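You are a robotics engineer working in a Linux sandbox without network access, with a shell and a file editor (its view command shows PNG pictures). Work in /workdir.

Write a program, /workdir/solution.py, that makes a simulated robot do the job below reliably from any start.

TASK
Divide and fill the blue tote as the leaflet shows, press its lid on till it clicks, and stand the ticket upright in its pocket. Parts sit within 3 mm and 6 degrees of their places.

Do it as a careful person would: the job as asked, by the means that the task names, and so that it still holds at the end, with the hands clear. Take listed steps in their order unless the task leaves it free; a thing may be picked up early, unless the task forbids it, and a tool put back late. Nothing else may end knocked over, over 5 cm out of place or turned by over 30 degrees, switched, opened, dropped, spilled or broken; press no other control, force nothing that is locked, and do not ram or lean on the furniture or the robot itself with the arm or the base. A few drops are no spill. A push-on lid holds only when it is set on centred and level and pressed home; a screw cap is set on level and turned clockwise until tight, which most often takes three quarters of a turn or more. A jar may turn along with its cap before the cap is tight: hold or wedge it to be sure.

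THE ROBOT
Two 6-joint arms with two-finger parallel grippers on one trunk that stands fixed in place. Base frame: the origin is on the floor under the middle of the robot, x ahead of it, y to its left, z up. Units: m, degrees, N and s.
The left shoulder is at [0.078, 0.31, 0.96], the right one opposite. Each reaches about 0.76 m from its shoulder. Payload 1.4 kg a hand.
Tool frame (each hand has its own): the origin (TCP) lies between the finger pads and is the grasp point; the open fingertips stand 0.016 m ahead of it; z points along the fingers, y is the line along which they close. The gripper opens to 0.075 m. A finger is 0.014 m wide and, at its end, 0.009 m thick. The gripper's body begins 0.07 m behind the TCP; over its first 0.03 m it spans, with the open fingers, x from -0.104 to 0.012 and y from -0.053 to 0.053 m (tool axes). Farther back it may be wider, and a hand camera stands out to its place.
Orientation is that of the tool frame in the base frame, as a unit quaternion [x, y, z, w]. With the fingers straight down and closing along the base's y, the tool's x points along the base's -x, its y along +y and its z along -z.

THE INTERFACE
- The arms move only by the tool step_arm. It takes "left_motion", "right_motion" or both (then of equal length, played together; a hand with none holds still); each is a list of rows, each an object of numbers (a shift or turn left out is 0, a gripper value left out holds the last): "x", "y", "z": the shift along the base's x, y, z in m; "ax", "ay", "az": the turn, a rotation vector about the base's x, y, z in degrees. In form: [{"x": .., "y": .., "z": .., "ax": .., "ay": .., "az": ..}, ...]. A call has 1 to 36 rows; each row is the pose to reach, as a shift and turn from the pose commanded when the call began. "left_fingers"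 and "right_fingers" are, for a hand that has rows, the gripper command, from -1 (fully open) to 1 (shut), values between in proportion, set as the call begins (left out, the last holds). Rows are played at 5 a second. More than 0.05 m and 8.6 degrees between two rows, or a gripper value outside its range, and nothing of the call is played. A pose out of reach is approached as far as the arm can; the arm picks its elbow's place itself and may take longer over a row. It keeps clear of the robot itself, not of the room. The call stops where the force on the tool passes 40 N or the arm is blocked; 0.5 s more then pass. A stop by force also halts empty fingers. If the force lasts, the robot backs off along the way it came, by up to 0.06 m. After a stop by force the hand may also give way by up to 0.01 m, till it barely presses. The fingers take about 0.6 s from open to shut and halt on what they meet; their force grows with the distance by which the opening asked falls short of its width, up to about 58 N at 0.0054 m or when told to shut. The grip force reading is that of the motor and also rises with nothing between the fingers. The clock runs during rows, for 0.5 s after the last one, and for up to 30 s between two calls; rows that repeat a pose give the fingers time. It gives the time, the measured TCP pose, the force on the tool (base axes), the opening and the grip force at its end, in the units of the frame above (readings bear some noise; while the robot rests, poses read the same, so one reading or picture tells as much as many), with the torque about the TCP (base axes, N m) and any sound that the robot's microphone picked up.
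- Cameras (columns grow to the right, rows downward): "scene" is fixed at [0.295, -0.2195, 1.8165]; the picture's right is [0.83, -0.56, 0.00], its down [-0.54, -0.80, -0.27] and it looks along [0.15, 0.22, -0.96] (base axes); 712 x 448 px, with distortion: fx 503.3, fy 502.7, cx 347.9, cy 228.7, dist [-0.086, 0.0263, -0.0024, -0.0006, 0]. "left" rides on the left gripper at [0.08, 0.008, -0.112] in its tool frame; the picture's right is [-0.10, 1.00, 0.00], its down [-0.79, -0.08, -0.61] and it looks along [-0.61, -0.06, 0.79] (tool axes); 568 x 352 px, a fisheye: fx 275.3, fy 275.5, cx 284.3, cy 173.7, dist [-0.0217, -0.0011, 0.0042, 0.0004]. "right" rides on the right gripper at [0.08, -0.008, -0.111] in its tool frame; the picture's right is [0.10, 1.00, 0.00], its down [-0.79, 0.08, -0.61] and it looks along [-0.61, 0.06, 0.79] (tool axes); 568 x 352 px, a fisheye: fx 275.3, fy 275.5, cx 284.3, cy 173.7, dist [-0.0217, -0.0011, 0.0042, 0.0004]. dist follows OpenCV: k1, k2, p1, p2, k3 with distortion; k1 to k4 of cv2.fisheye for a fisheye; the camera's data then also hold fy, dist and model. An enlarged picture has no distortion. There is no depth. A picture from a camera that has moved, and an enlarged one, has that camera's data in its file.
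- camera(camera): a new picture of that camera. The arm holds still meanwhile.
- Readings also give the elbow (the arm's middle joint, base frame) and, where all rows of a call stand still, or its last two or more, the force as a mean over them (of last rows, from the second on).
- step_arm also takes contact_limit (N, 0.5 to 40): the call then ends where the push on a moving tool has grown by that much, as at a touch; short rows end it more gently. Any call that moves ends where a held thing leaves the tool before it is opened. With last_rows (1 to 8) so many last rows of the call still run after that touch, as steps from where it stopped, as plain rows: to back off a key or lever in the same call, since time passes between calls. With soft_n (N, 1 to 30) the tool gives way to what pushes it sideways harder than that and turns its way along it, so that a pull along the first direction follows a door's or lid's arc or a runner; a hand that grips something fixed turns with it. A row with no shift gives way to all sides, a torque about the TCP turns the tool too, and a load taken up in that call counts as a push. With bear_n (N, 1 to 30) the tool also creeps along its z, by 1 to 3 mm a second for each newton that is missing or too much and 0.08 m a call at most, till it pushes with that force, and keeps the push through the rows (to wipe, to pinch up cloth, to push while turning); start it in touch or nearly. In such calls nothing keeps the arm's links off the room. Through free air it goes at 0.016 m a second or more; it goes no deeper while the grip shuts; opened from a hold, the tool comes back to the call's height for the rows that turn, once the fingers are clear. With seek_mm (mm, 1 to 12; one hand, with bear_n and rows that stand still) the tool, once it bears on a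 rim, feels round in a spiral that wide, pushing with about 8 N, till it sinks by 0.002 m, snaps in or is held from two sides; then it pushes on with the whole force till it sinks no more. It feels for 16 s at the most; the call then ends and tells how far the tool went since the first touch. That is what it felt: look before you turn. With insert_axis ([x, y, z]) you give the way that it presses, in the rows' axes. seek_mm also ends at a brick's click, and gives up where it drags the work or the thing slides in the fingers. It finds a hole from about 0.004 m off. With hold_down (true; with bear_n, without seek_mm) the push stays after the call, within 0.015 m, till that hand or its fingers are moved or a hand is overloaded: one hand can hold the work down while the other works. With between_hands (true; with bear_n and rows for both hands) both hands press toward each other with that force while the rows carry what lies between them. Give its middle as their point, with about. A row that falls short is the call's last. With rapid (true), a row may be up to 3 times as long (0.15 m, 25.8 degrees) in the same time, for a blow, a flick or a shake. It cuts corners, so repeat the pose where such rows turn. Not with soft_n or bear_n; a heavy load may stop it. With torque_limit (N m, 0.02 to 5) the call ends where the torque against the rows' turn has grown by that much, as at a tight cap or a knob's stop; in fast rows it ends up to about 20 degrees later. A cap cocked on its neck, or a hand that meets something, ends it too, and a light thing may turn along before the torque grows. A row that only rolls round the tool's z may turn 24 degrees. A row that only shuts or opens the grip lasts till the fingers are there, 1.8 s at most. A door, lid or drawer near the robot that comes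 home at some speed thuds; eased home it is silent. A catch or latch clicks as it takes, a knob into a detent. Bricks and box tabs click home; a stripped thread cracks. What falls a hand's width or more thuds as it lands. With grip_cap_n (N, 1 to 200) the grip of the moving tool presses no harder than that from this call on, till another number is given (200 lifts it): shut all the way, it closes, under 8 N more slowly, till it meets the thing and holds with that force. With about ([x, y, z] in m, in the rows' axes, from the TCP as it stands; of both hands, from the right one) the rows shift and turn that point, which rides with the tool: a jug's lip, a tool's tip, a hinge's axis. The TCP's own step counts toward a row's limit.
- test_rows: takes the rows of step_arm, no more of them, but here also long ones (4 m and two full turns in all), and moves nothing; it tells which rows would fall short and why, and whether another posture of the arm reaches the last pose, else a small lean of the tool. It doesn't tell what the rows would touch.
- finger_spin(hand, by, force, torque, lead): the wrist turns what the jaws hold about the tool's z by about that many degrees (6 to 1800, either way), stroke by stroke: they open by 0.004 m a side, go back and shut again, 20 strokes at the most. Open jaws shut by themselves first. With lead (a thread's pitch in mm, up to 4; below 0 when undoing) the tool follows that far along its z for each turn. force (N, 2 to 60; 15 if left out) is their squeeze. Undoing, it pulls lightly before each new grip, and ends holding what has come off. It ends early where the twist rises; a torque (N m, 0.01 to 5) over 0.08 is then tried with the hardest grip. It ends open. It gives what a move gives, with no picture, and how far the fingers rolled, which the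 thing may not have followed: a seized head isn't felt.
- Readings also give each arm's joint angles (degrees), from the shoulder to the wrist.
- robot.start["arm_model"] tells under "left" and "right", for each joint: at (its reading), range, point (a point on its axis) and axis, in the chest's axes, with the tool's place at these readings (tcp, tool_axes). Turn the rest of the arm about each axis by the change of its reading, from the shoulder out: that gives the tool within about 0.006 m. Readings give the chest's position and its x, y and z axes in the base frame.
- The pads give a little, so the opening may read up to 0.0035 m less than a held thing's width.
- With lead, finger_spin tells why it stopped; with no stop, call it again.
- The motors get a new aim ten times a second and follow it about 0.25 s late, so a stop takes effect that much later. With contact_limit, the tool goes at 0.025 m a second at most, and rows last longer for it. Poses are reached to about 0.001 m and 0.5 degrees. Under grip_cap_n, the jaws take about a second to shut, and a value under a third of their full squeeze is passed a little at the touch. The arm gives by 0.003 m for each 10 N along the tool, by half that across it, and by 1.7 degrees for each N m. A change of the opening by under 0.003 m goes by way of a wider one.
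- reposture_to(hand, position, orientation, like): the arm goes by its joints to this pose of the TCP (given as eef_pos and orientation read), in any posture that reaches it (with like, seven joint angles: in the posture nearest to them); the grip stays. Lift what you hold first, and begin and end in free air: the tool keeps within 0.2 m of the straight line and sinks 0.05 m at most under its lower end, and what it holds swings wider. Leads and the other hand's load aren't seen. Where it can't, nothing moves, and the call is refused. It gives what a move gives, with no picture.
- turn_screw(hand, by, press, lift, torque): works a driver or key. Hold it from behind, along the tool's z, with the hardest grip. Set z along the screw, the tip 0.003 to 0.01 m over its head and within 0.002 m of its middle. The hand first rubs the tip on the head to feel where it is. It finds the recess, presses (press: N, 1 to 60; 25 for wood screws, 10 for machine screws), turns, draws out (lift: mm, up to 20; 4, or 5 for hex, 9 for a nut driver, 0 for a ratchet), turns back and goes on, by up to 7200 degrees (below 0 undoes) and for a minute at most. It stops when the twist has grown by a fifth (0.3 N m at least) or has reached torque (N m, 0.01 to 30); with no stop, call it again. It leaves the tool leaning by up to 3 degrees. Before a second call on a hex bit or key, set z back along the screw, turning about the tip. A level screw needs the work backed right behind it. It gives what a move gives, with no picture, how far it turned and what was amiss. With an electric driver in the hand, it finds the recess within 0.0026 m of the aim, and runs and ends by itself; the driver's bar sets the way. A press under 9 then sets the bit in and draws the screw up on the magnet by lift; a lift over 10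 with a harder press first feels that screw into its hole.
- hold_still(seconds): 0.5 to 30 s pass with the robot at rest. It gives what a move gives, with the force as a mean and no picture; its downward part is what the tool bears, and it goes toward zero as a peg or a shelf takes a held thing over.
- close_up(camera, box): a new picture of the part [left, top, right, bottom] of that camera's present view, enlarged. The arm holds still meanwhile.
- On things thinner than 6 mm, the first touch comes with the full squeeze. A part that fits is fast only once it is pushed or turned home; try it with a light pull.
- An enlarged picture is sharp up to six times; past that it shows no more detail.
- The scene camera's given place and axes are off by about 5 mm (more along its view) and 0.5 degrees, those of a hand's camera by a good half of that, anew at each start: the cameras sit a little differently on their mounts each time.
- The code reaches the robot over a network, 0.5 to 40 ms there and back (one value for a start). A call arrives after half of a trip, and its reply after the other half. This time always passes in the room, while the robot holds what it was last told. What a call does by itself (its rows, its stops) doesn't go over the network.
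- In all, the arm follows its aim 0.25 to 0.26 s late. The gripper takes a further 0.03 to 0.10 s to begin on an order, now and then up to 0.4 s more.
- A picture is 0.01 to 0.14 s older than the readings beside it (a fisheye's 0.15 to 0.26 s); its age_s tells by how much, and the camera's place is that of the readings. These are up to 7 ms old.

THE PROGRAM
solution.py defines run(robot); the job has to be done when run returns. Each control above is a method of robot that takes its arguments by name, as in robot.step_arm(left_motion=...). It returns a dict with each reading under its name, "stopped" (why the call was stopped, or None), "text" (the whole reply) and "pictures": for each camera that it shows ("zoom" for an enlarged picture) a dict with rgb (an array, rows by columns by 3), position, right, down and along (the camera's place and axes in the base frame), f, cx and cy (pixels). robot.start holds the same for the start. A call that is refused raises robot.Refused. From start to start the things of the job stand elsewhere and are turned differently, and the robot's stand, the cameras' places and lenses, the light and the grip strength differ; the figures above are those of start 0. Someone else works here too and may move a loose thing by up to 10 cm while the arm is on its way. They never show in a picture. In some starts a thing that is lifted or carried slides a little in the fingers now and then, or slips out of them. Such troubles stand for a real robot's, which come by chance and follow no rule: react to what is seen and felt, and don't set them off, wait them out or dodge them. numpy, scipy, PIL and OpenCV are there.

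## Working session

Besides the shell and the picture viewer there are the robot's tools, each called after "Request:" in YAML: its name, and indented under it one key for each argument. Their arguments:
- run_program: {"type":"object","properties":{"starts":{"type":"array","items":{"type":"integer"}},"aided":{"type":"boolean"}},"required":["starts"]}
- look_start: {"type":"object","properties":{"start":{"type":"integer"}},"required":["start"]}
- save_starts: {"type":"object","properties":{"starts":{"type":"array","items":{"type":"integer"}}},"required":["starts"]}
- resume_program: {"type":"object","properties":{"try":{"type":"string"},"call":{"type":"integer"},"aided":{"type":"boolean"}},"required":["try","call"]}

Start 0 reads:
time: 0.0
left_eef_pos: [0.277, 0.447, 0.9642]
left_orientation: [-0.003, 1.0, 0.006, -0.003]
left_ft_force: [-0.2, -0.2, 0.2]
left_ft_torque: [0.02, 0.0, 0.01]
left_width: 0.075
left_grip_force: 0.1
left_joint angles: [-28.9, 5.9, 0.0, 102.0, 72.0, 90.8, -28.6]
left_elbow: [0.1024, 0.3221, 1.2236]
right_eef_pos: [0.3026, -0.1419, 1.0201]
right_orientation: [-0.001, 1.0, 0.005, 0.0]
right_ft_force: [0.9, -0.3, 0.2]
right_ft_torque: [0.02, -0.01, 0.0]
right_width: 0.0752
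right_grip_force: 0.0
right_joint angles: [28.7, 12.4, 0.0, 81.8, 85.5, 89.5, 28.6]
right_elbow: [0.1265, -0.2633, 1.2197]
chest position: [-0.0005, -0.0002, 0.9607]
chest axes: [[1.0, 0.0004, 0.0], [-0.0004, 1.0, 0.0], [0.0, 0.0, 1.0]]
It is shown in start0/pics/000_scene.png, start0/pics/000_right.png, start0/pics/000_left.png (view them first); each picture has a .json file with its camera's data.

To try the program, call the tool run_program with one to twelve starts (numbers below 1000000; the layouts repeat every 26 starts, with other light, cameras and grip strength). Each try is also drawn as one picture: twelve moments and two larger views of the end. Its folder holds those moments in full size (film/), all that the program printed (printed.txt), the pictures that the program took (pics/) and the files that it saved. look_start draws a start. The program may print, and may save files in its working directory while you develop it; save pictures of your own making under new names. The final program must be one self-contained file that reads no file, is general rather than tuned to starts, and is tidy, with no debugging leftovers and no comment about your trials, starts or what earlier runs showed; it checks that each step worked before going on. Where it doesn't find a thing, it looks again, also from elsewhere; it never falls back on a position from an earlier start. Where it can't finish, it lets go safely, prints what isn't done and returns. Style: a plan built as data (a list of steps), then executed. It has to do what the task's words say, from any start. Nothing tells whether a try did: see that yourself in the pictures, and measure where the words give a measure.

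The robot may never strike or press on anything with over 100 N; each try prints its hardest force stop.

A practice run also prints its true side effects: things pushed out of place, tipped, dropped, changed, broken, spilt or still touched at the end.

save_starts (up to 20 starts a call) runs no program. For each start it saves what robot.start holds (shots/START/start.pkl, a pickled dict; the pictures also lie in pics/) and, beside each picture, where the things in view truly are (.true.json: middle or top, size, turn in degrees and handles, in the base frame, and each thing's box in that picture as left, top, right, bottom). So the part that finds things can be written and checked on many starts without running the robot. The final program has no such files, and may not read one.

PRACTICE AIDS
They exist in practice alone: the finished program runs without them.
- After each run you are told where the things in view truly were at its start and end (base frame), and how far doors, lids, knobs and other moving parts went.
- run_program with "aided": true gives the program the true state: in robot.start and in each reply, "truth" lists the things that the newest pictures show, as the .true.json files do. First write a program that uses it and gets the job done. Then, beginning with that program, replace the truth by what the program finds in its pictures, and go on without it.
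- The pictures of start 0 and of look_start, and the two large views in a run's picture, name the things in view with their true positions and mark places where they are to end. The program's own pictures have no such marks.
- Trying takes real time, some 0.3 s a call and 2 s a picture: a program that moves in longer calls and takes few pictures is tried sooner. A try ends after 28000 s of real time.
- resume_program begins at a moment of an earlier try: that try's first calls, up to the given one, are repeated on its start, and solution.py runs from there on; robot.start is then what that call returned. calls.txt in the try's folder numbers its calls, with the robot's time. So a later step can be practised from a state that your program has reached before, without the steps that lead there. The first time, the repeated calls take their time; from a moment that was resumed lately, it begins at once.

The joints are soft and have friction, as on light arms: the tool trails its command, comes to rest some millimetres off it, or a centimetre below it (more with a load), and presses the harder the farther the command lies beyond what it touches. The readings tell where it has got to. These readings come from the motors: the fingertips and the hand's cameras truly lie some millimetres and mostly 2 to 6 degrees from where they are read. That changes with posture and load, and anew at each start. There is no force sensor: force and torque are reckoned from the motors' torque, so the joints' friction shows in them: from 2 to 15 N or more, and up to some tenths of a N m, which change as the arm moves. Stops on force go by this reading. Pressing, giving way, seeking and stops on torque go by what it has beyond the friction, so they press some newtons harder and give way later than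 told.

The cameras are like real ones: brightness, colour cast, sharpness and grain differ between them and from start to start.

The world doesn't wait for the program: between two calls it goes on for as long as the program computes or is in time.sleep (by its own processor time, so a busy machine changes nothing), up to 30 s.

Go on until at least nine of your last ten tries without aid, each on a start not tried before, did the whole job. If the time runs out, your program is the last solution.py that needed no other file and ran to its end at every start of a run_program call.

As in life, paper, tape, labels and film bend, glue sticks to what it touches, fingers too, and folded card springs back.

```bash
cd /workdir; ls -laR . | head -100; nproc; free -g; python3 -c "import cv2, scipy, numpy; print(cv2.__version__, scipy.__version__, numpy.__version__)"
```

```text
.:
total 16
drwxr-xr-x  4 agent agent 4096 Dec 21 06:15 .
drwxr-xr-x 22 root  root  4096 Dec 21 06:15 ..
drwxr-xr-x  2 agent agent 4096 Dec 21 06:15 pics
drwxr-xr-x  3 agent agent 4096 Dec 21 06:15 start0

./pics:
total 8
drwxr-xr-x 2 agent agent 4096 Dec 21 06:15 .
drwxr-xr-x 4 agent agent 4096 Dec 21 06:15 ..

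./start0:
total 12
drwxr-xr-x 3 agent agent 4096 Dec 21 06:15 .
drwxr-xr-x 4 agent agent 4096 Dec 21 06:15 ..
drwxr-xr-x 2 agent agent 4096 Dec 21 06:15 pics

./start0/pics:
total 960
drwxr-xr-x 2 agent agent   4096 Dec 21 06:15 .
drwxr-xr-x 3 agent agent   4096 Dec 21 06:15 ..
-rw-r--r-- 1 agent agent    275 Jan  1  1970 000_left.json
-rw-r--r-- 1 agent agent 252454 Jan  1  1970 000_left.png
-rw-r--r-- 1 agent agent    272 Jan  1  1970 000_right.json
-rw-r--r-- 1 agent agent 268638 Jan  1  1970 000_right.png
-rw-r--r-- 1 agent agent    276 Jan  1  1970 000_scene.json
-rw-r--r-- 1 agent agent 436396 Jan  1  1970 000_scene.png
2
               total        used        free      shared  buff/cache   available
Mem:               3           0           3           0           0           3
Swap:              0           0           0
4.12.0 1.16.1 2.3.5
```

View /workdir/start0/pics/000_scene.png

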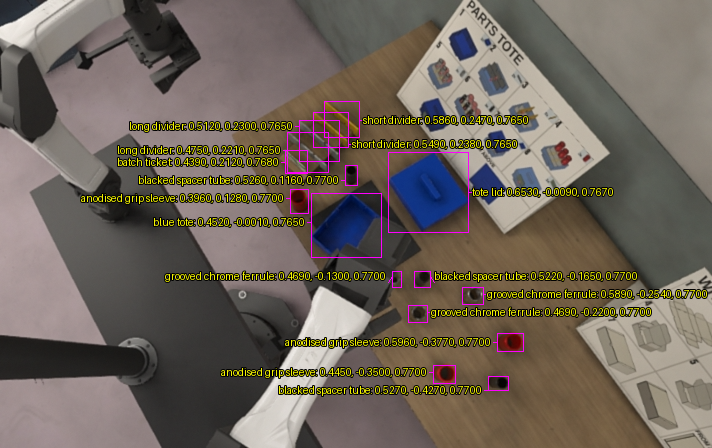

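View /workdir/start0/pics/000_right.png

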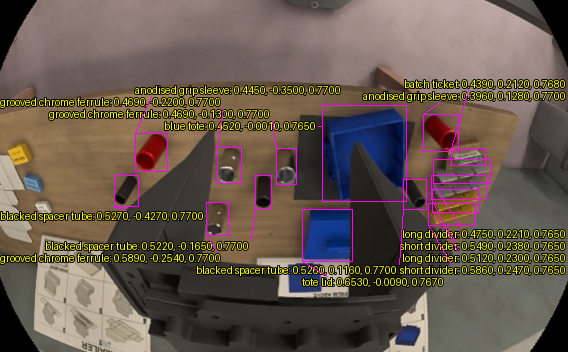

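View /workdir/start0/pics/000_left.png

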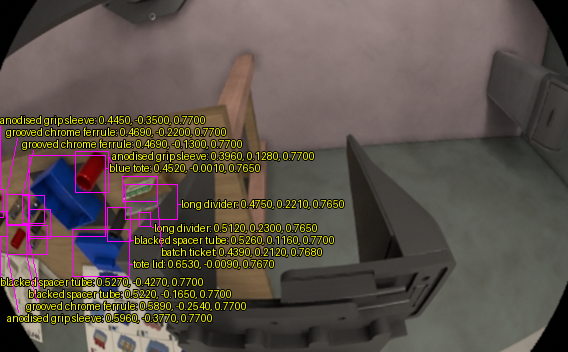

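Request:
save_starts:
  starts: [0,1,2,3,4,5,6,7,8,9,10,11,12]

```text
shots/0: start.pkl, pics/000_scene.true.json, pics/000_right.true.json, pics/000_left.true.json
shots/1: start.pkl, pics/000_scene.true.json, pics/000_right.true.json, pics/000_left.true.json
shots/2: start.pkl, pics/000_scene.true.json, pics/000_right.true.json, pics/000_left.true.json
shots/3: start.pkl, pics/000_scene.true.json, pics/000_right.true.json, pics/000_left.true.json
shots/4: start.pkl, pics/000_scene.true.json, pics/000_right.true.json, pics/000_left.true.json
shots/5: start.pkl, pics/000_scene.true.json, pics/000_right.true.json, pics/000_left.true.json
shots/6: start.pkl, pics/000_scene.true.json, pics/000_right.true.json, pics/000_left.true.json
shots/7: start.pkl, pics/000_scene.true.json, pics/000_right.true.json, pics/000_left.true.json
shots/8: start.pkl, pics/000_scene.true.json, pics/000_right.true.json, pics/000_left.true.json
shots/9: start.pkl, pics/000_scene.true.json, pics/000_right.true.json, pics/000_left.true.json
shots/10: start.pkl, pics/000_scene.true.json, pics/000_right.true.json, pics/000_left.true.json
shots/11: start.pkl, pics/000_scene.true.json, pics/000_right.true.json, pics/000_left.true.json
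shots/12: start.pkl, pics/000_scene.true.json, pics/000_right.true.json, pics/000_left.true.json
```

```bash
cd /workdir; cat start0/pics/*.json; ls -R shots | head -30; cat shots/0/pics/*scene*.true.json
```

```text
{"position": [0.1953, 0.4517, 1.0764], "right": [0.0905, 0.9958, 0.0116], "down": [0.7906, -0.079, 0.6074], "along": [0.6057, -0.0458, -0.7943], "f": 275.3, "cx": 284.3, "cy": 173.7, "fy": 275.5, "dist": [-0.0217, -0.0011, 0.0042, 0.0004], "model": "fisheye", "age_s": 0.229}{"position": [0.2214, -0.15, 1.1315], "right": [-0.1006, 0.9949, 0.0102], "down": [0.7864, 0.0732, 0.6134], "along": [0.6095, 0.0698, -0.7897], "f": 275.3, "cx": 284.3, "cy": 173.7, "fy": 275.5, "dist": [-0.0217, -0.0011, 0.0042, 0.0004], "model": "fisheye", "age_s": 0.2}{"position": [0.295, -0.2195, 1.8165], "right": [0.8291, -0.5591, 0.0], "down": [-0.5389, -0.7993, -0.2659], "along": [0.1487, 0.2205, -0.964], "f": 503.3, "cx": 347.9, "cy": 228.7, "fy": 502.7, "dist": [-0.086, 0.0263, -0.0024, -0.0006, 0], "model": "radial", "age_s": 0.098}shots:
0
1
10
11
12
2
3
4
5
6
7
8
9

shots/0:
pics
start.pkl

shots/0/pics:
000_left.json
000_left.png
000_left.true.json
000_right.json
000_right.png
000_right.true.json
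000_scene.json
000_scene.png
000_scene.true.json

{"time_s": 0.0, "things": [{"name": "blue tote", "centre": [0.452, -0.001, 0.765], "size": [0.132, 0.126, 0.044], "yaw": 16.0, "tilt": 0, "foot_top_z": [0.743, 0.787], "box": [311, 193, 381, 257]}, {"name": "long divider", "centre": [0.475, 0.221, 0.765], "size": [0.125, 0.003, 0.038], "yaw": -76.0, "tilt": 0, "foot_top_z": [0.746, 0.784], "box": [287, 132, 328, 172]}, {"name": "short divider", "centre": [0.549, 0.238, 0.765], "size": [0.108, 0.003, 0.038], "yaw": -76.0, "tilt": 0, "foot_top_z": [0.746, 0.784], "box": [313, 112, 348, 147]}, {"name": "long divider", "centre": [0.512, 0.23, 0.765], "size": [0.125, 0.003, 0.038], "yaw": -76.0, "tilt": 0, "foot_top_z": [0.746, 0.784], "box": [299, 120, 339, 161]}, {"name": "short divider", "centre": [0.586, 0.247, 0.765], "size": [0.108, 0.003, 0.038], "yaw": -76.0, "tilt": 0, "foot_top_z": [0.746, 0.784], "box": [324, 101, 359, 137]}, {"name": "blacked spacer tube", "centre": [0.526, 0.116, 0.77], "size": [0.025, 0.025, 0.06], "yaw": -104.0, "tilt": 0, "foot_top_z": [0.74, 0.8], "box": [345, 165, 357, 185]}, {"name": "blacked spacer tube", "centre": [0.527, -0.427, 0.77], "size": [0.025, 0.025, 0.06], "yaw": 141.0, "tilt": 0, "foot_top_z": [0.74, 0.8], "box": [488, 376, 508, 390]}, {"name": "blacked spacer tube", "centre": [0.522, -0.165, 0.77], "size": [0.025, 0.025, 0.06], "yaw": -121.0, "tilt": 0, "foot_top_z": [0.74, 0.8], "box": [414, 271, 430, 287]}, {"name": "grooved chrome ferrule", "centre": [0.469, -0.13, 0.77], "size": [0.03, 0.03, 0.06], "yaw": -27.0, "tilt": 0, "foot_top_z": [0.74, 0.8], "box": [392, 271, 401, 287]}, {"name": "grooved chrome ferrule", "centre": [0.469, -0.22, 0.77], "size": [0.03, 0.03, 0.06], "yaw": 127.0, "tilt": 0, "foot_top_z": [0.74, 0.8],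 "box": [408, 305, 427, 322]}, {"name": "grooved chrome ferrule", "centre": [0.589, -0.254, 0.77], "size": [0.03, 0.03, 0.06], "yaw": -9.0, "tilt": 0, "foot_top_z": [0.74, 0.8], "box": [462, 287, 483, 304]}, {"name": "anodised grip sleeve", "centre": [0.596, -0.377, 0.77], "size": [0.036, 0.036, 0.06], "yaw": 52.0, "tilt": 0, "foot_top_z": [0.74, 0.8], "box": [497, 333, 523, 351]}, {"name": "anodised grip sleeve", "centre": [0.396, 0.128, 0.77], "size": [0.036, 0.036, 0.06], "yaw": 105.0, "tilt": 0, "foot_top_z": [0.74, 0.8], "box": [290, 189, 308, 213]}, {"name": "anodised grip sleeve", "centre": [0.445, -0.35, 0.77], "size": [0.036, 0.036, 0.06], "yaw": 115.0, "tilt": 0, "foot_top_z": [0.74, 0.8], "box": [433, 365, 455, 383]}, {"name": "batch ticket", "centre": [0.439, 0.212, 0.768], "size": [0.064, 0.001, 0.044], "yaw": -76.0, "tilt": 0, "foot_top_z": [0.746, 0.79], "box": [285, 150, 307, 173]}, {"name": "tote lid", "centre": [0.653, -0.009, 0.767], "size": [0.139, 0.122, 0.054], "yaw": -92.0, "tilt": 0, "foot_top_z": [0.74, 0.794], "box": [388, 152, 468, 232]}]}
```

Request:
save_starts:
  starts: [13,14,15,16,17,18,19,20,21,22,23,24,25]

```text
shots/13: start.pkl, pics/000_scene.true.json, pics/000_right.true.json, pics/000_left.true.json
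shots/14: start.pkl, pics/000_scene.true.json, pics/000_right.true.json, pics/000_left.true.json
shots/15: start.pkl, pics/000_scene.true.json, pics/000_right.true.json, pics/000_left.true.json
shots/16: start.pkl, pics/000_scene.true.json, pics/000_right.true.json, pics/000_left.true.json
shots/17: start.pkl, pics/000_scene.true.json, pics/000_right.true.json, pics/000_left.true.json
shots/18: start.pkl, pics/000_scene.true.json, pics/000_right.true.json, pics/000_left.true.json
shots/19: start.pkl, pics/000_scene.true.json, pics/000_right.true.json, pics/000_left.true.json
shots/20: start.pkl, pics/000_scene.true.json, pics/000_right.true.json, pics/000_left.true.json
shots/21: start.pkl, pics/000_scene.true.json, pics/000_right.true.json, pics/000_left.true.json
shots/22: start.pkl, pics/000_scene.true.json, pics/000_right.true.json, pics/000_left.true.json
shots/23: start.pkl, pics/000_scene.true.json, pics/000_right.true.json, pics/000_left.true.json
shots/24: start.pkl, pics/000_scene.true.json, pics/000_right.true.json, pics/000_left.true.json
shots/25: start.pkl, pics/000_scene.true.json, pics/000_right.true.json, pics/000_left.true.json
```

```bash
cd /workdir; python3 -c "
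import pickle
d=pickle.load(open('shots/0/start.pkl','rb'))
for k,v in d.items():
    if k=='pictures':
        for c,p in v.items(): print(c,{kk:(vv.shape if kk=='rgb' else vv) for kk,vv in p.items()})
    else: print(k,':',v)
"
python3 -c "
import cv2,numpy as np
ims=[cv2.imread(f'/workdir/shots/{i}/pics/000_scene.png') for i in range(6)]
print([i.shape for i in ims])
cv2.imwrite('/tmp/m.png',np.vstack([np.hstack(ims[i:i+2]) for i in (0,2,4)]))
"
```

```text
stopped : None
text : time: 0.0
left_eef_pos: [0.277, 0.447, 0.9642]
left_orientation: [-0.003, 1.0, 0.006, -0.003]
left_ft_force: [-0.2, -0.2, 0.2]
left_ft_torque: [0.02, 0.0, 0.01]
left_width: 0.075
left_grip_force: 0.1
left_joint angles: [-28.9, 5.9, 0.0, 102.0, 72.0, 90.8, -28.6]
left_elbow: [0.1024, 0.3221, 1.2236]
right_eef_pos: [0.3026, -0.1419, 1.0201]
right_orientation: [-0.001, 1.0, 0.005, 0.0]
right_ft_force: [0.9, -0.3, 0.2]
right_ft_torque: [0.02, -0.01, 0.0]
right_width: 0.0752
right_grip_force: 0.0
right_joint angles: [28.7, 12.4, 0.0, 81.8, 85.5, 89.5, 28.6]
right_elbow: [0.1265, -0.2633, 1.2197]
chest position: [-0.0005, -0.0002, 0.9607]
chest axes: [[1.0, 0.0004, 0.0], [-0.0004, 1.0, 0.0], [0.0, 0.0, 1.0]]
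time : 0.0
left_eef_pos : [0.277, 0.447, 0.9642]
left_orientation : [-0.003, 1.0, 0.006, -0.003]
left_ft_force : [-0.2, -0.2, 0.2]
left_ft_torque : [0.02, 0.0, 0.01]
left_width : 0.075
left_grip_force : 0.1
left_joint angles : [-28.9, 5.9, 0.0, 102.0, 72.0, 90.8, -28.6]
left_elbow : [0.1024, 0.3221, 1.2236]
right_eef_pos : [0.3026, -0.1419, 1.0201]
right_orientation : [-0.001, 1.0, 0.005, 0.0]
right_ft_force : [0.9, -0.3, 0.2]
right_ft_torque : [0.02, -0.01, 0.0]
right_width : 0.0752
right_grip_force : 0.0
right_joint angles : [28.7, 12.4, 0.0, 81.8, 85.5, 89.5, 28.6]
right_elbow : [0.1265, -0.2633, 1.2197]
chest position : [-0.0005, -0.0002, 0.9607]
chest axes : [[1.0, 0.0004, 0.0], [-0.0004, 1.0, 0.0], [0.0, 0.0, 1.0]]
scene {'position': array([ 0.295 , -0.2195,  1.8165]), 'right': array([ 0.8291, -0.5591,  0.    ]), 'down': array([-0.5389, -0.7993, -0.2659]), 'along': array([ 0.1487,  0.2205, -0.964 ]), 'f': 503.3, 'cx': 347.9, 'cy': 228.7, 'fy': 502.7, 'dist': array([-0.086 ,  0.0263, -0.0024, -0.0006,  0.    ]), 'model': 'radial', 'age_s': 0.098, 'rgb': (448, 712, 3)}
right {'position': array([ 0.2214, -0.15  ,  1.1315]), 'right': array([-0.1006,  0.9949,  0.0102]), 'down': array([0.7864, 0.0732, 0.6134]), 'along': array([ 0.6095,  0.0698, -0.7897]), 'f': 275.3, 'cx': 284.3, 'cy': 173.7, 'fy': 275.5, 'dist': array([-0.0217, -0.0011,  0.0042,  0.0004]), 'model': 'fisheye', 'age_s': 0.2, 'rgb': (352, 568, 3)}
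left {'position': array([0.1953, 0.4517, 1.0764]), 'right': array([0.0905, 0.9958, 0.0116]), 'down': array([ 0.7906, -0.079 ,  0.6074]), 'along': array([ 0.6057, -0.0458, -0.7943]), 'f': 275.3, 'cx': 284.3, 'cy': 173.7, 'fy': 275.5, 'dist': array([-0.0217, -0.0011,  0.0042,  0.0004]), 'model': 'fisheye', 'age_s': 0.229, 'rgb': (352, 568, 3)}
[(448, 712, 3), (448, 712, 3), (448, 712, 3), (448, 712, 3), (448, 712, 3), (448, 712, 3)]
```

View /tmp/m.png

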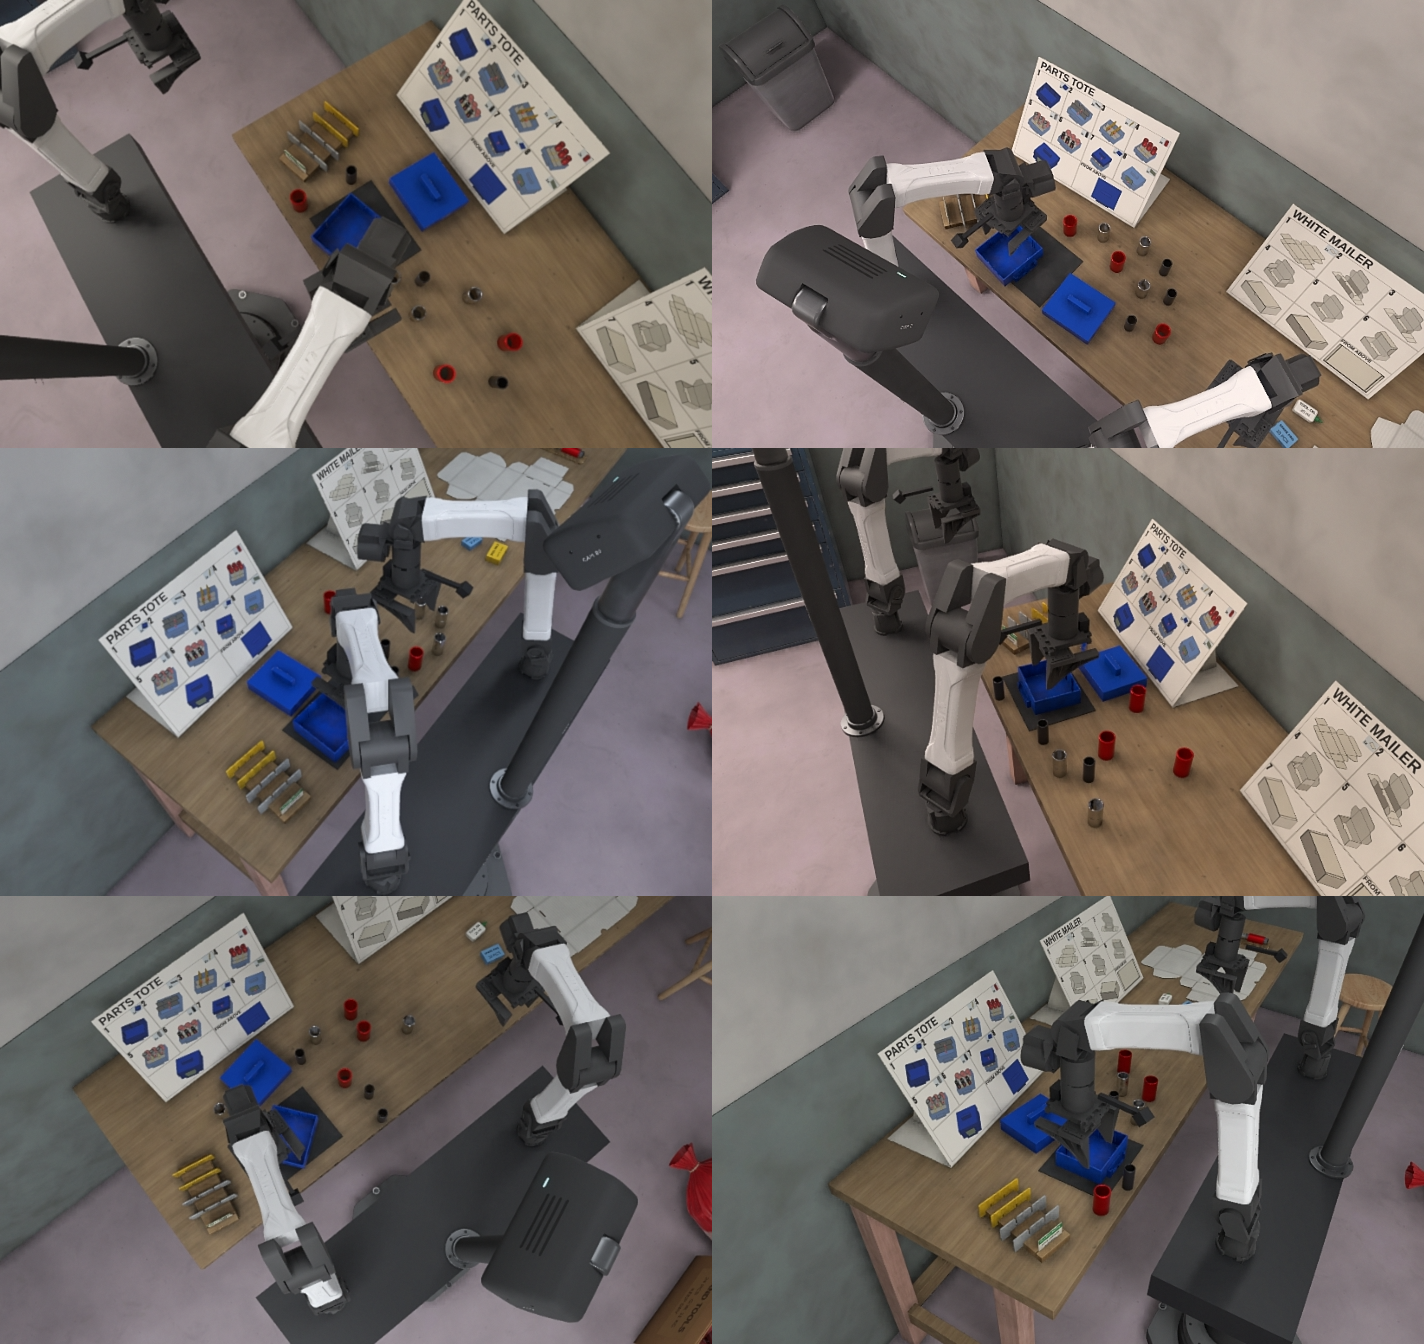

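```bash
cd /workdir; cat > /tmp/lay.py <<'E'
import json,pickle,numpy as np
for s in range(26):
    th={}
    allth=[]
    for c in ('scene','left','right'):
        for t in json.load(open(f'shots/{s}/pics/000_{c}.true.json'))['things']:
            k=(t['name'],tuple(t['centre']))
            if k not in th: th[k]=t
    d=pickle.load(open(f'shots/{s}/start.pkl','rb'))
    print('start',s,'cam',d['pictures']['scene']['position'],d['pictures']['scene']['f'],d['pictures']['scene']['rgb'].shape,d['pictures']['left']['f'],d['pictures']['left']['rgb'].shape,'L',d['left_eef_pos'],'R',d['right_eef_pos'],d['chest position'], len(th))
    names=sorted(set(k[0] for k in th))
    for n in names:
        l=[t for k,t in th.items() if k[0]==n]
        print('   ',n,l[0]['size'],l[0]['foot_top_z'],[(t['centre'][0],t['centre'][1])+((t['yaw'],) if t['size'][0]!=t['size'][1] else ()) for t in l])
E
python3 /tmp/lay.py | head -130
```

```text
start 0 cam [ 0.295  -0.2195  1.8165] 503.3 (448, 712, 3) 275.3 (352, 568, 3) L [0.277, 0.447, 0.9642] R [0.3026, -0.1419, 1.0201] [-0.0005, -0.0002, 0.9607] 16
    anodised grip sleeve [0.036, 0.036, 0.06] [0.74, 0.8] [(0.596, -0.377), (0.396, 0.128), (0.445, -0.35)]
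    batch ticket [0.064, 0.001, 0.044] [0.746, 0.79] [(0.439, 0.212, -76.0)]
    blacked spacer tube [0.025, 0.025, 0.06] [0.74, 0.8] [(0.526, 0.116), (0.527, -0.427), (0.522, -0.165)]
    blue tote [0.132, 0.126, 0.044] [0.743, 0.787] [(0.452, -0.001, 16.0)]
    grooved chrome ferrule [0.03, 0.03, 0.06] [0.74, 0.8] [(0.469, -0.13), (0.469, -0.22), (0.589, -0.254)]
    long divider [0.125, 0.003, 0.038] [0.746, 0.784] [(0.475, 0.221, -76.0), (0.512, 0.23, -76.0)]
    short divider [0.108, 0.003, 0.038] [0.746, 0.784] [(0.549, 0.238, -76.0), (0.586, 0.247, -76.0)]
    tote lid [0.139, 0.122, 0.054] [0.74, 0.794] [(0.653, -0.009, -92.0)]
start 1 cam [-0.0179 -0.3066  2.1019] 566.9 (448, 712, 3) 275.3 (352, 568, 3) L [0.2972, 0.1548, 0.966] R [0.2803, -0.4404, 1.0171] [-0.0008, 0.0004, 0.9604] 16
    anodised grip sleeve [0.036, 0.036, 0.06] [0.74, 0.8] [(0.512, -0.033), (0.434, -0.234), (0.509, 0.126)]
    batch ticket [0.064, 0.001, 0.044] [0.746, 0.79] [(0.323, 0.406, -123.0)]
    blacked spacer tube [0.025, 0.025, 0.06] [0.74, 0.8] [(0.406, -0.161), (0.525, -0.192), (0.581, -0.136)]
    blue tote [0.132, 0.126, 0.044] [0.743, 0.787] [(0.347, 0.189, -6.0)]
    grooved chrome ferrule [0.03, 0.03, 0.06] [0.74, 0.8] [(0.496, -0.128), (0.552, 0.047), (0.591, -0.056)]
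    long divider [0.125, 0.003, 0.038] [0.746, 0.784] [(0.355, 0.385, -123.0), (0.387, 0.364, -123.0)]
    short divider [0.108, 0.003, 0.038] [0.746, 0.784] [(0.418, 0.344, -123.0), (0.45, 0.323, -123.0)]
    tote lid [0.139, 0.122, 0.054] [0.74, 0.794] [(0.355, -0.038, 96.0)]
start 2 cam [-0.0695  0.5631  1.9273] 566.9 (448, 712, 3) 275.3 (352, 568, 3) L [0.2671, 0.0633, 0.9667] R [0.2955, -0.1565, 0.9948] [-0.0011, -0.0004, 0.9599] 16
    anodised grip sleeve [0.036, 0.036, 0.06] [0.74, 0.8] [(0.457, -0.172), (0.32, -0.211), (0.61, -0.228)]
    batch ticket [0.064, 0.001, 0.044] [0.746, 0.79] [(0.318, 0.269, -95.0)]
    blacked spacer tube [0.025, 0.025, 0.06] [0.74, 0.8] [(0.399, -0.188), (0.388, -0.099), (0.333, -0.132)]
    blue tote [0.132, 0.126, 0.044] [0.743, 0.787] [(0.372, 0.063, -3.0)]
    grooved chrome ferrule [0.03, 0.03, 0.06] [0.74, 0.8] [(0.405, -0.358), (0.342, -0.367), (0.299, -0.285)]
    long divider [0.125, 0.003, 0.038] [0.746, 0.784] [(0.355, 0.266, -95.0), (0.393, 0.262, -95.0)]
    short divider [0.108, 0.003, 0.038] [0.746, 0.784] [(0.431, 0.258, -95.0), (0.469, 0.255, -95.0)]
    tote lid [0.139, 0.122, 0.054] [0.74, 0.794] [(0.543, 0.039, -178.0)]
start 3 cam [ 0.0414 -0.8882  1.7107] 566.9 (448, 712, 3) 275.3 (352, 568, 3) L [0.2633, 0.4655, 0.995] R [0.3151, -0.1083, 0.9657] [0.0011, -0.001, 0.9592] 16
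    anodised grip sleeve [0.036, 0.036, 0.06] [0.74, 0.8] [(0.558, -0.295), (0.558, -0.088), (0.429, -0.189)]
    batch ticket [0.064, 0.001, 0.044] [0.746, 0.79] [(0.356, 0.251, -73.0)]
    blacked spacer tube [0.025, 0.025, 0.06] [0.74, 0.8] [(0.268, 0.073), (0.315, -0.099), (0.366, -0.234)]
    blue tote [0.132, 0.126, 0.044] [0.743, 0.787] [(0.38, 0.044, -92.0)]
    grooved chrome ferrule [0.03, 0.03, 0.06] [0.74, 0.8] [(0.333, -0.337), (0.316, -0.196), (0.521, 0.148)]
    long divider [0.125, 0.003, 0.038] [0.746, 0.784] [(0.393, 0.262, -73.0), (0.429, 0.273, -73.0)]
    short divider [0.108, 0.003, 0.038] [0.746, 0.784] [(0.466, 0.284, -73.0), (0.502, 0.295, -73.0)]
    tote lid [0.139, 0.122, 0.054] [0.74, 0.794] [(0.551, 0.032, -88.0)]
start 4 cam [0.1273 0.1963 2.1493] 566.9 (448, 712, 3) 275.3 (352, 568, 3) L [0.3384, 0.204, 0.9658] R [0.2895, -0.4202, 0.9642] [-0.0002, 0.0008, 0.9603] 16
    anodised grip sleeve [0.036, 0.036, 0.06] [0.74, 0.8] [(0.593, -0.182), (0.456, -0.054), (0.525, -0.171)]
    batch ticket [0.064, 0.001, 0.044] [0.746, 0.79] [(0.364, 0.407, -100.0)]
    blacked spacer tube [0.025, 0.025, 0.06] [0.74, 0.8] [(0.321, -0.066), (0.573, -0.001), (0.39, -0.079)]
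    blue tote [0.132, 0.126, 0.044] [0.743, 0.787] [(0.43, 0.152, 127.0)]
    grooved chrome ferrule [0.03, 0.03, 0.06] [0.74, 0.8] [(0.467, -0.273), (0.595, -0.066), (0.582, 0.243)]
    long divider [0.125, 0.003, 0.038] [0.746, 0.784] [(0.402, 0.4, -100.0), (0.439, 0.394, -100.0)]
    short divider [0.108, 0.003, 0.038] [0.746, 0.784] [(0.477, 0.387, -100.0), (0.514, 0.38, -100.0)]
    tote lid [0.139, 0.122, 0.054] [0.74, 0.794] [(0.61, 0.116, -79.0)]
start 5 cam [0.0265 0.957  1.68  ] 566.9 (448, 712, 3) 275.3 (352, 568, 3) L [0.3369, 0.3113, 0.9648] R [0.3072, -0.3798, 0.9634] [0.0008, 0.0002, 0.9596] 16
    anodised grip sleeve [0.036, 0.036, 0.06] [0.74, 0.8] [(0.517, -0.199), (0.342, 0.264), (0.41, -0.129)]
    batch ticket [0.064, 0.001, 0.044] [0.746, 0.79] [(0.383, 0.4, -103.0)]
    blacked spacer tube [0.025, 0.025, 0.06] [0.74, 0.8] [(0.465, -0.029), (0.322, 0.177), (0.596, -0.111)]
    blue tote [0.132, 0.126, 0.044] [0.743, 0.787] [(0.427, 0.14, -90.0)]
    grooved chrome ferrule [0.03, 0.03, 0.06] [0.74, 0.8] [(0.397, -0.028), (0.568, -0.005), (0.478, -0.108)]
    long divider [0.125, 0.003, 0.038] [0.746, 0.784] [(0.42, 0.392, -103.0), (0.457, 0.383, -103.0)]
    short divider [0.108, 0.003, 0.038] [0.746, 0.784] [(0.494, 0.375, -103.0), (0.531, 0.366, -103.0)]
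    tote lid [0.139, 0.122, 0.054] [0.74, 0.794] [(0.593, 0.116, -102.0)]
start 6 cam [-0.0051  0.8077  1.1747] 566.9 (448, 712, 3) 275.3 (352, 568, 3) L [0.2979, 0.1499, 0.99] R [0.3041, -0.1337, 0.9669] [-0.0011, 0.0002, 0.9603] 16
    anodised grip sleeve [0.036, 0.036, 0.06] [0.74, 0.8] [(0.395, -0.237), (0.624, -0.056), (0.357, -0.101)]
    batch ticket [0.064, 0.001, 0.044] [0.746, 0.79] [(0.34, 0.326, -85.0)]
    blacked spacer tube [0.025, 0.025, 0.06] [0.74, 0.8] [(0.373, 0.231), (0.499, -0.127), (0.485, -0.208)]
    blue tote [0.132, 0.126, 0.044] [0.743, 0.787] [(0.388, 0.071, 92.0)]
    grooved chrome ferrule [0.03, 0.03, 0.06] [0.74, 0.8] [(0.417, -0.107), (0.37, -0.294), (0.61, 0.253)]
    long divider [0.125, 0.003, 0.038] [0.746, 0.784] [(0.378, 0.329, -85.0), (0.416, 0.332, -85.0)]
    short divider [0.108, 0.003, 0.038] [0.746, 0.784] [(0.453, 0.335, -85.0), (0.491, 0.339, -85.0)]
    tote lid [0.139, 0.122, 0.054] [0.74, 0.794] [(0.594, 0.09, -90.0)]
start 7 cam [-0.0618 -0.8212  1.1261] 566.9 (448, 712, 3) 275.3 (352, 568, 3) L [0.3175, 0.1002, 0.9673] R [0.3067, -0.1298, 0.9668] [0.0018, 0.0012, 0.961] 16
    anodised grip sleeve [0.036, 0.036, 0.06] [0.74, 0.8] [(0.257, -0.216), (0.501, -0.191), (0.544, -0.253)]
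    batch ticket [0.064, 0.001, 0.044] [0.746, 0.79] [(0.307, 0.281, -86.0)]
    blacked spacer tube [0.025, 0.025, 0.06] [0.74, 0.8] [(0.391, -0.267), (0.507, -0.068), (0.563, -0.317)]
    blue tote [0.132, 0.126, 0.044] [0.743, 0.787] [(0.307, 0.045, -60.0)]
    grooved chrome ferrule [0.03, 0.03, 0.06] [0.74, 0.8] [(0.271, -0.134), (0.227, -0.282), (0.383, -0.206)]
    long divider [0.125, 0.003, 0.038] [0.746, 0.784] [(0.345, 0.284, -86.0), (0.383, 0.286, -86.0)]
    short divider [0.108, 0.003, 0.038] [0.746, 0.784] [(0.421, 0.289, -86.0), (0.459, 0.292, -86.0)]
    tote lid [0.139, 0.122, 0.054] [0.74, 0.794] [(0.507, 0.108, -98.0)]
start 8 cam [-0.0144 -0.2128  2.0824] 566.9 (448, 712, 3) 275.3 (352, 568, 3) L [0.2809, 0.1814, 1.0288] R [0.2692, -0.0663, 0.9948] [0.0008, -0.0, 0.9612] 16
    anodised grip sleeve [0.036, 0.036, 0.06] [0.74, 0.8] [(0.258, -0.069), (0.531, 0.02), (0.357, -0.226)]
    batch ticket [0.064, 0.001, 0.044] [0.746, 0.79] [(0.252, 0.33, -77.0)]
    blacked spacer tube [0.025, 0.025, 0.06] [0.74, 0.8] [(0.556, -0.15), (0.518, -0.096), (0.344, -0.055)]
    blue tote [0.132, 0.126, 0.044] [0.743, 0.787] [(0.331, 0.177, -68.0)]
    grooved chrome ferrule [0.03, 0.03, 0.06] [0.74, 0.8] [(0.332, -0.349), (0.38, -0.171), (0.475, -0.144)]
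    long divider [0.125, 0.003, 0.038] [0.746, 0.784] [(0.289, 0.339, -77.0), (0.326, 0.348, -77.0)]
    short divider [0.108, 0.003, 0.038] [0.746, 0.784] [(0.363, 0.357, -77.0), (0.4, 0.365, -77.0)]
    tote lid [0.139, 0.122, 0.054] [0.74, 0.794] [(0.505, 0.152, -98.0)]
start 9 cam [0.3451 0.8082 1.4612] 470.9 (448, 712, 3) 275.3 (352, 568, 3) L [0.2538, 0.4792, 0.965] R [0.2734, -0.4494, 1.0095] [-0.0003, -0.0002, 0.9607] 16
    anodised grip sleeve [0.036, 0.036, 0.06] [0.74, 0.8] [(0.353, -0.193), (0.571, -0.132), (0.384, -0.02)]
    batch ticket [0.064, 0.001, 0.044] [0.746, 0.79] [(0.437, 0.372, -90.0)]
    blacked spacer tube [0.025, 0.025, 0.06] [0.74, 0.8] [(0.363, 0.356), (0.521, -0.198), (0.514, -0.094)]
    blue tote [0.132, 0.126, 0.044] [0.743, 0.787] [(0.433, 0.18, 61.0)]
    grooved chrome ferrule [0.03, 0.03, 0.06] [0.74, 0.8] [(0.428, -0.101), (0.543, -0.27), (0.588, 0.246)]
    long divider [0.125, 0.003, 0.038] [0.746, 0.784] [(0.475, 0.372, -90.0), (0.513, 0.372, -90.0)]
    short divider [0.108, 0.003, 0.038] [0.746, 0.784] [(0.551, 0.372, -90.0), (0.589, 0.372, -90.0)]
    tote lid [0.139, 0.122, 0.054] [0.74, 0.794] [(0.601, 0.103, -93.0)]
start 10 cam [0.2967 0.5864 1.7076] 458.7 (448, 712, 3) 275.3 (352, 568, 3) L [0.2477, 0.4862, 0.969] R [0.2774, -0.4422, 0.9638] [0.0001, 0.0007, 0.959] 16
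    anodised grip sleeve [0.036, 0.036, 0.06] [0.74, 0.8] [(0.76, -0.183), (0.635, -0.264), (0.479, -0.273)]
    batch ticket [0.064, 0.001, 0.044] [0.746, 0.79] [(0.491, 0.357, -106.0)]
    blacked spacer tube [0.025, 0.025, 0.06] [0.74, 0.8] [(0.584, -0.142), (0.377, 0.013), (0.492, -0.185)]
    blue tote [0.132, 0.126, 0.044] [0.743, 0.787] [(0.477, 0.09, -90.0)]
    grooved chrome ferrule [0.03, 0.03, 0.06] [0.74, 0.8] [(0.511, -0.112), (0.396, -0.046), (0.628, -0.022)]
    long divider [0.125, 0.003, 0.038] [0.746, 0.784] [(0.528, 0.347, -106.0), (0.565, 0.336, -106.0)]
    short divider [0.108, 0.003, 0.038] [0.746, 0.784] [(0.601, 0.326, -106.0), (0.638, 0.316, -106.0)]
    tote lid [0.139, 0.122, 0.054] [0.74, 0.794] [(0.642, 0.138, 79.0)]
start 11 cam [-0.1172  0.6021  1.9669] 566.9 (448, 712, 3) 275.3 (352, 568, 3) L [0.3428, 0.1979, 0.9668] R [0.2915, -0.4174, 1.0002] [0.0004, -0.0011, 0.9593] 16
    anodised grip sleeve [0.036, 0.036, 0.06] [0.74, 0.8] [(0.405, -0.016), (0.477, -0.085), (0.546, -0.106)]
    batch ticket [0.064, 0.001, 0.044] [0.746, 0.79] [(0.302, 0.367, -81.0)]
    blacked spacer tube [0.025, 0.025, 0.06] [0.74, 0.8] [(0.281, -0.128), (0.479, -0.152), (0.234, -0.032)]
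    blue tote [0.132, 0.126, 0.044] [0.743, 0.787] [(0.321, 0.146, -82.0)]
    grooved chrome ferrule [0.03, 0.03, 0.06] [0.74, 0.8] [(0.25, -0.22), (0.309, -0.04), (0.548, -0.162)]
    long divider [0.125, 0.003, 0.038] [0.746, 0.784] [(0.34, 0.373, -81.0), (0.377, 0.379, -81.0)]
    short divider [0.108, 0.003, 0.038] [0.746, 0.784] [(0.415, 0.384, -81.0), (0.452, 0.39, -81.0)]
    tote lid [0.139, 0.122, 0.054] [0.74, 0.794] [(0.5, 0.196, -85.0)]
start 12 cam [-0.0287  1.0645  1.515 ] 566.9 (448, 712, 3) 275.3 (352, 568, 3) L [0.2991, 0.153, 0.9899] R [0.2655, -0.0685, 0.997] [0.0001, -0.0007, 0.961] 16
    anodised grip sleeve [0.036, 0.036, 0.06] [0.74, 0.8] [(0.405, -0.035), (0.474, -0.067), (0.544, 0.028)]
    batch ticket [0.064, 0.001, 0.044] [0.746, 0.79] [(0.4, 0.42, -124.0)]
    blacked spacer tube [0.025, 0.025, 0.06] [0.74, 0.8] [(0.314, -0.184), (0.407, -0.211), (0.517, -0.151)]
    blue tote [0.132, 0.126, 0.044] [0.743, 0.787] [(0.36, 0.116, -164.0)]
    grooved chrome ferrule [0.03, 0.03, 0.06] [0.74, 0.8] [(0.335, -0.002), (0.299, -0.128), (0.534, -0.038)]
    long divider [0.125, 0.003, 0.038] [0.746, 0.784] [(0.432, 0.399, -124.0), (0.463, 0.377, -124.0)]
    short divider [0.108, 0.003, 0.038] [0.746, 0.784] [(0.494, 0.356, -124.0), (0.526, 0.334, -124.0)]
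    tote lid [0.139, 0.122, 0.054] [0.74, 0.794] [(0.547, 0.141, -88.0)]
start 13 cam [-0.9715 -1.0592  2.2394] 566.9 (448, 712, 3) 275.3 (352, 568, 3) L [0.2741, 0.4425, 0.9629] R [0.3066, -0.1313, 0.9868] [0.0004, 0.001, 0.9602] 16
    anodised grip sleeve [0.036, 0.036, 0.06] [0.74, 0.8] [(0.465, -0.187), (0.255, -0.142), (0.52, 0.028)]
    batch ticket [0.064, 0.001, 0.044] [0.746, 0.79] [(0.346, 0.3, -81.0)]
    blacked spacer tube [0.025, 0.025, 0.06] [0.74, 0.8] [(0.224, 0.111), (0.309, -0.242), (0.403, -0.145)]
    blue tote [0.132, 0.126, 0.044] [0.74, 0.79] [(0.301, -0.013, -6.0)]
    grooved chrome ferrule [0.03, 0.03, 0.06] [0.74, 0.8] [(0.52, -0.267), (0.408, -0.283), (0.555, -0.148)]
    long divider [0.125, 0.003, 0.038] [0.746, 0.784] [(0.384, 0.306, -81.0), (0.421, 0.312, -81.0)]
    short divider [0.108, 0.003, 0.038] [0.746, 0.784] [(0.459, 0.318, -81.0), (0.496, 0.324, -81.0)]
    tote lid [0.139, 0.122, 0.054] [0.74, 0.794] [(0.491, 0.158, 7.0)]
start 14 cam [ 0.156  -0.8512  1.0738] 566.9 (448, 712, 3) 275.3 (352, 568, 3) L [0.3212, 0.1007, 0.9669] R [0.346, -0.1885, 0.9663] [0.0004, -0.0003, 0.9611] 16
    anodised grip sleeve [0.036, 0.036, 0.06] [0.74, 0.8] [(0.481, -0.363), (0.537, -0.14), (0.366, -0.17)]
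    batch ticket [0.064, 0.001, 0.044] [0.746, 0.79] [(0.334, 0.238, -87.0)]
    blacked spacer tube [0.025, 0.025, 0.06] [0.74, 0.8] [(0.311, 0.14), (0.364, -0.26), (0.569, -0.312)]
```

```bash
cd /workdir; cat > solution.py <<'E'
import numpy as np, pickle
def run(robot):
    print(robot.start.keys())
    print(robot.start.get('arm_model'))
    print(robot.start.get('truth'))
    r=robot.close_up(camera='scene',box=[390,0,620,240])
    print(r['text'])
    r=robot.close_up(camera='scene',box=[440,0,560,110])
    r=robot.close_up(camera='scene',box=[400,50,520,160])
    r=robot.close_up(camera='scene',box=[490,80,610,190])
    r=robot.close_up(camera='scene',box=[450,130,570,240])
    r=robot.close_up(camera='scene',box=[270,90,380,190])
    r=robot.close_up(camera='scene',box=[380,140,480,240])
    r=robot.close_up(camera='right',box=[310,95,420,205])
    r=robot.close_up(camera='right',box=[410,120,510,240])
    print({k:v for k,v in r['pictures']['zoom'].items() if k!='rgb'}, r['pictures']['zoom']['rgb'].shape)
E
```

```text
(no output)
```

Request:
run_program:
  starts: [0]
  aided: true

```text
start 0: the program ran to its end; ended at 1 s after 9 calls; force stops 0; side effects: none; picture: runs/003_start0/film.png
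truly, at the start (base frame, m): blue tote middle [0.452, -0.001, 0.765], turned 16.0 degrees; long divider middle [0.475, 0.221, 0.765], turned -76.0 degrees; short divider middle [0.549, 0.238, 0.765], turned -76.0 degrees; long divider middle [0.512, 0.23, 0.765], turned -76.0 degrees; short divider middle [0.586, 0.247, 0.765], turned -76.0 degrees; blacked spacer tube middle [0.526, 0.116, 0.77], turned -104.0 degrees; blacked spacer tube middle [0.527, -0.427, 0.77], turned 141.0 degrees; blacked spacer tube middle [0.522, -0.165, 0.77], turned -121.0 degrees; grooved chrome ferrule middle [0.469, -0.13, 0.77], turned -27.0 degrees; grooved chrome ferrule middle [0.469, -0.22, 0.77], turned 127.0 degrees; grooved chrome ferrule middle [0.589, -0.254, 0.77], turned -9.0 degrees; anodised grip sleeve middle [0.596, -0.377, 0.77], turned 52.0 degrees; anodised grip sleeve middle [0.396, 0.128, 0.77], turned 105.0 degrees; anodised grip sleeve middle [0.445, -0.35, 0.77], turned 115.0 degrees; batch ticket middle [0.439, 0.212, 0.768], turned -76.0 degrees; tote lid middle [0.653, -0.009, 0.767], turned -92.0 degrees
truly, at the end (base frame, m): blue tote middle [0.452, -0.001, 0.765], turned 16.0 degrees; long divider middle [0.475, 0.221, 0.765], turned -76.0 degrees; short divider middle [0.549, 0.238, 0.765], turned -76.0 degrees; long divider middle [0.512, 0.23, 0.765], turned -76.0 degrees; short divider middle [0.586, 0.247, 0.765], turned -76.0 degrees; blacked spacer tube middle [0.526, 0.116, 0.77], turned -104.0 degrees; blacked spacer tube middle [0.527, -0.427, 0.77], turned 141.0 degrees; blacked spacer tube middle [0.522, -0.165, 0.77], turned -121.0 degrees; grooved chrome ferrule middle [0.469, -0.13, 0.77], turned -27.0 degrees; grooved chrome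 ferrule middle [0.469, -0.22, 0.77], turned 127.0 degrees; grooved chrome ferrule middle [0.589, -0.254, 0.77], turned -9.0 degrees; anodised grip sleeve middle [0.596, -0.377, 0.77], turned 52.0 degrees; anodised grip sleeve middle [0.396, 0.128, 0.77], turned 105.0 degrees; anodised grip sleeve middle [0.445, -0.35, 0.77], turned 115.0 degrees; batch ticket middle [0.439, 0.212, 0.768], turned -76.0 degrees; tote lid middle [0.653, -0.009, 0.767], turned -92.0 degrees
787]}, {'name': 'long divider', 'centre': [0.475, 0.221, 0.765], 'size': [0.125, 0.003, 0.038], 'yaw': -76.0, 'tilt': 0, 'foot_top_z': [0.746, 0.784]}, {'name': 'short divider', 'centre': [0.549, 0.238, 0.765], 'size': [0.108, 0.003, 0.038], 'yaw': -76.0, 'tilt': 0, 'foot_top_z': [0.746, 0.784]}, {'name': 'long divider', 'centre': [0.512, 0.23, 0.765], 'size': [0.125, 0.003, 0.038], 'yaw': -76.0, 'tilt': 0, 'foot_top_z': [0.746, 0.784]}, {'name': 'short divider', 'centre': [0.586, 0.247, 0.765], 'size': [0.108, 0.003, 0.038], 'yaw': -76.0, 'tilt': 0, 'foot_top_z': [0.746, 0.784]}, {'name': 'blacked spacer tube', 'centre': [0.526, 0.116, 0.77], 'size': [0.025, 0.025, 0.06], 'yaw': -104.0, 'tilt': 0, 'foot_top_z': [0.74, 0.8]}, {'name': 'blacked spacer tube', 'centre': [0.527, -0.427, 0.77], 'size': [0.025, 0.025, 0.06], 'yaw': 141.0, 'tilt': 0, 'foot_top_z': [0.74, 0.8]}, {'name': 'blacked spacer tube', 'centre': [0.522, -0.165, 0.77], 'size': [0.025, 0.025, 0.06], 'yaw': -121.0, 'tilt': 0, 'foot_top_z': [0.74, 0.8]}, {'name': 'grooved chrome ferrule', 'centre': [0.469, -0.13, 0.77], 'size': [0.03, 0.03, 0.06], 'yaw': -27.0, 'tilt': 0, 'foot_top_z': [0.74, 0.8]}, {'name': 'grooved chrome ferrule', 'centre': [0.469, -0.22, 0.77], 'size': [0.03, 0.03, 0.06], 'yaw': 127.0, 'tilt': 0, 'foot_top_z': [0.74, 0.8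]}, {'name': 'grooved chrome ferrule', 'centre': [0.589, -0.254, 0.77], 'size': [0.03, 0.03, 0.06], 'yaw': -9.0, 'tilt': 0, 'foot_top_z': [0.74, 0.8]}, {'name': 'anodised grip sleeve', 'centre': [0.596, -0.377, 0.77], 'size': [0.036, 0.036, 0.06], 'yaw': 52.0, 'tilt': 0, 'foot_top_z': [0.74, 0.8]}, {'name': 'anodised grip sleeve', 'centre': [0.396, 0.128, 0.77], 'size': [0.036, 0.036, 0.06], 'yaw': 105.0, 'tilt': 0, 'foot_top_z': [0.74, 0.8]}, {'name': 'anodised grip sleeve', 'centre': [0.445, -0.35, 0.77], 'size': [0.036, 0.036, 0.06], 'yaw': 115.0, 'tilt': 0, 'foot_top_z': [0.74, 0.8]}, {'name': 'batch ticket', 'centre': [0.439, 0.212, 0.768], 'size': [0.064, 0.001, 0.044], 'yaw': -76.0, 'tilt': 0, 'foot_top_z': [0.746, 0.79]}, {'name': 'tote lid', 'centre': [0.653, -0.009, 0.767], 'size': [0.139, 0.122, 0.054], 'yaw': -92.0, 'tilt': 0, 'foot_top_z': [0.74, 0.794]}]
1.80 times; it has an f, cx and cy of its own
{'position': array([ 0.2215, -0.1502,  1.1315]), 'right': array([-0.0996,  0.995 ,  0.0105]), 'down': array([0.7863, 0.0723, 0.6136]), 'along': array([ 0.6097,  0.0694, -0.7896]), 'f': 890.9, 'cx': -439.9, 'cy': 254.3, 'age_s': 0.19} (568, 568, 3)
```

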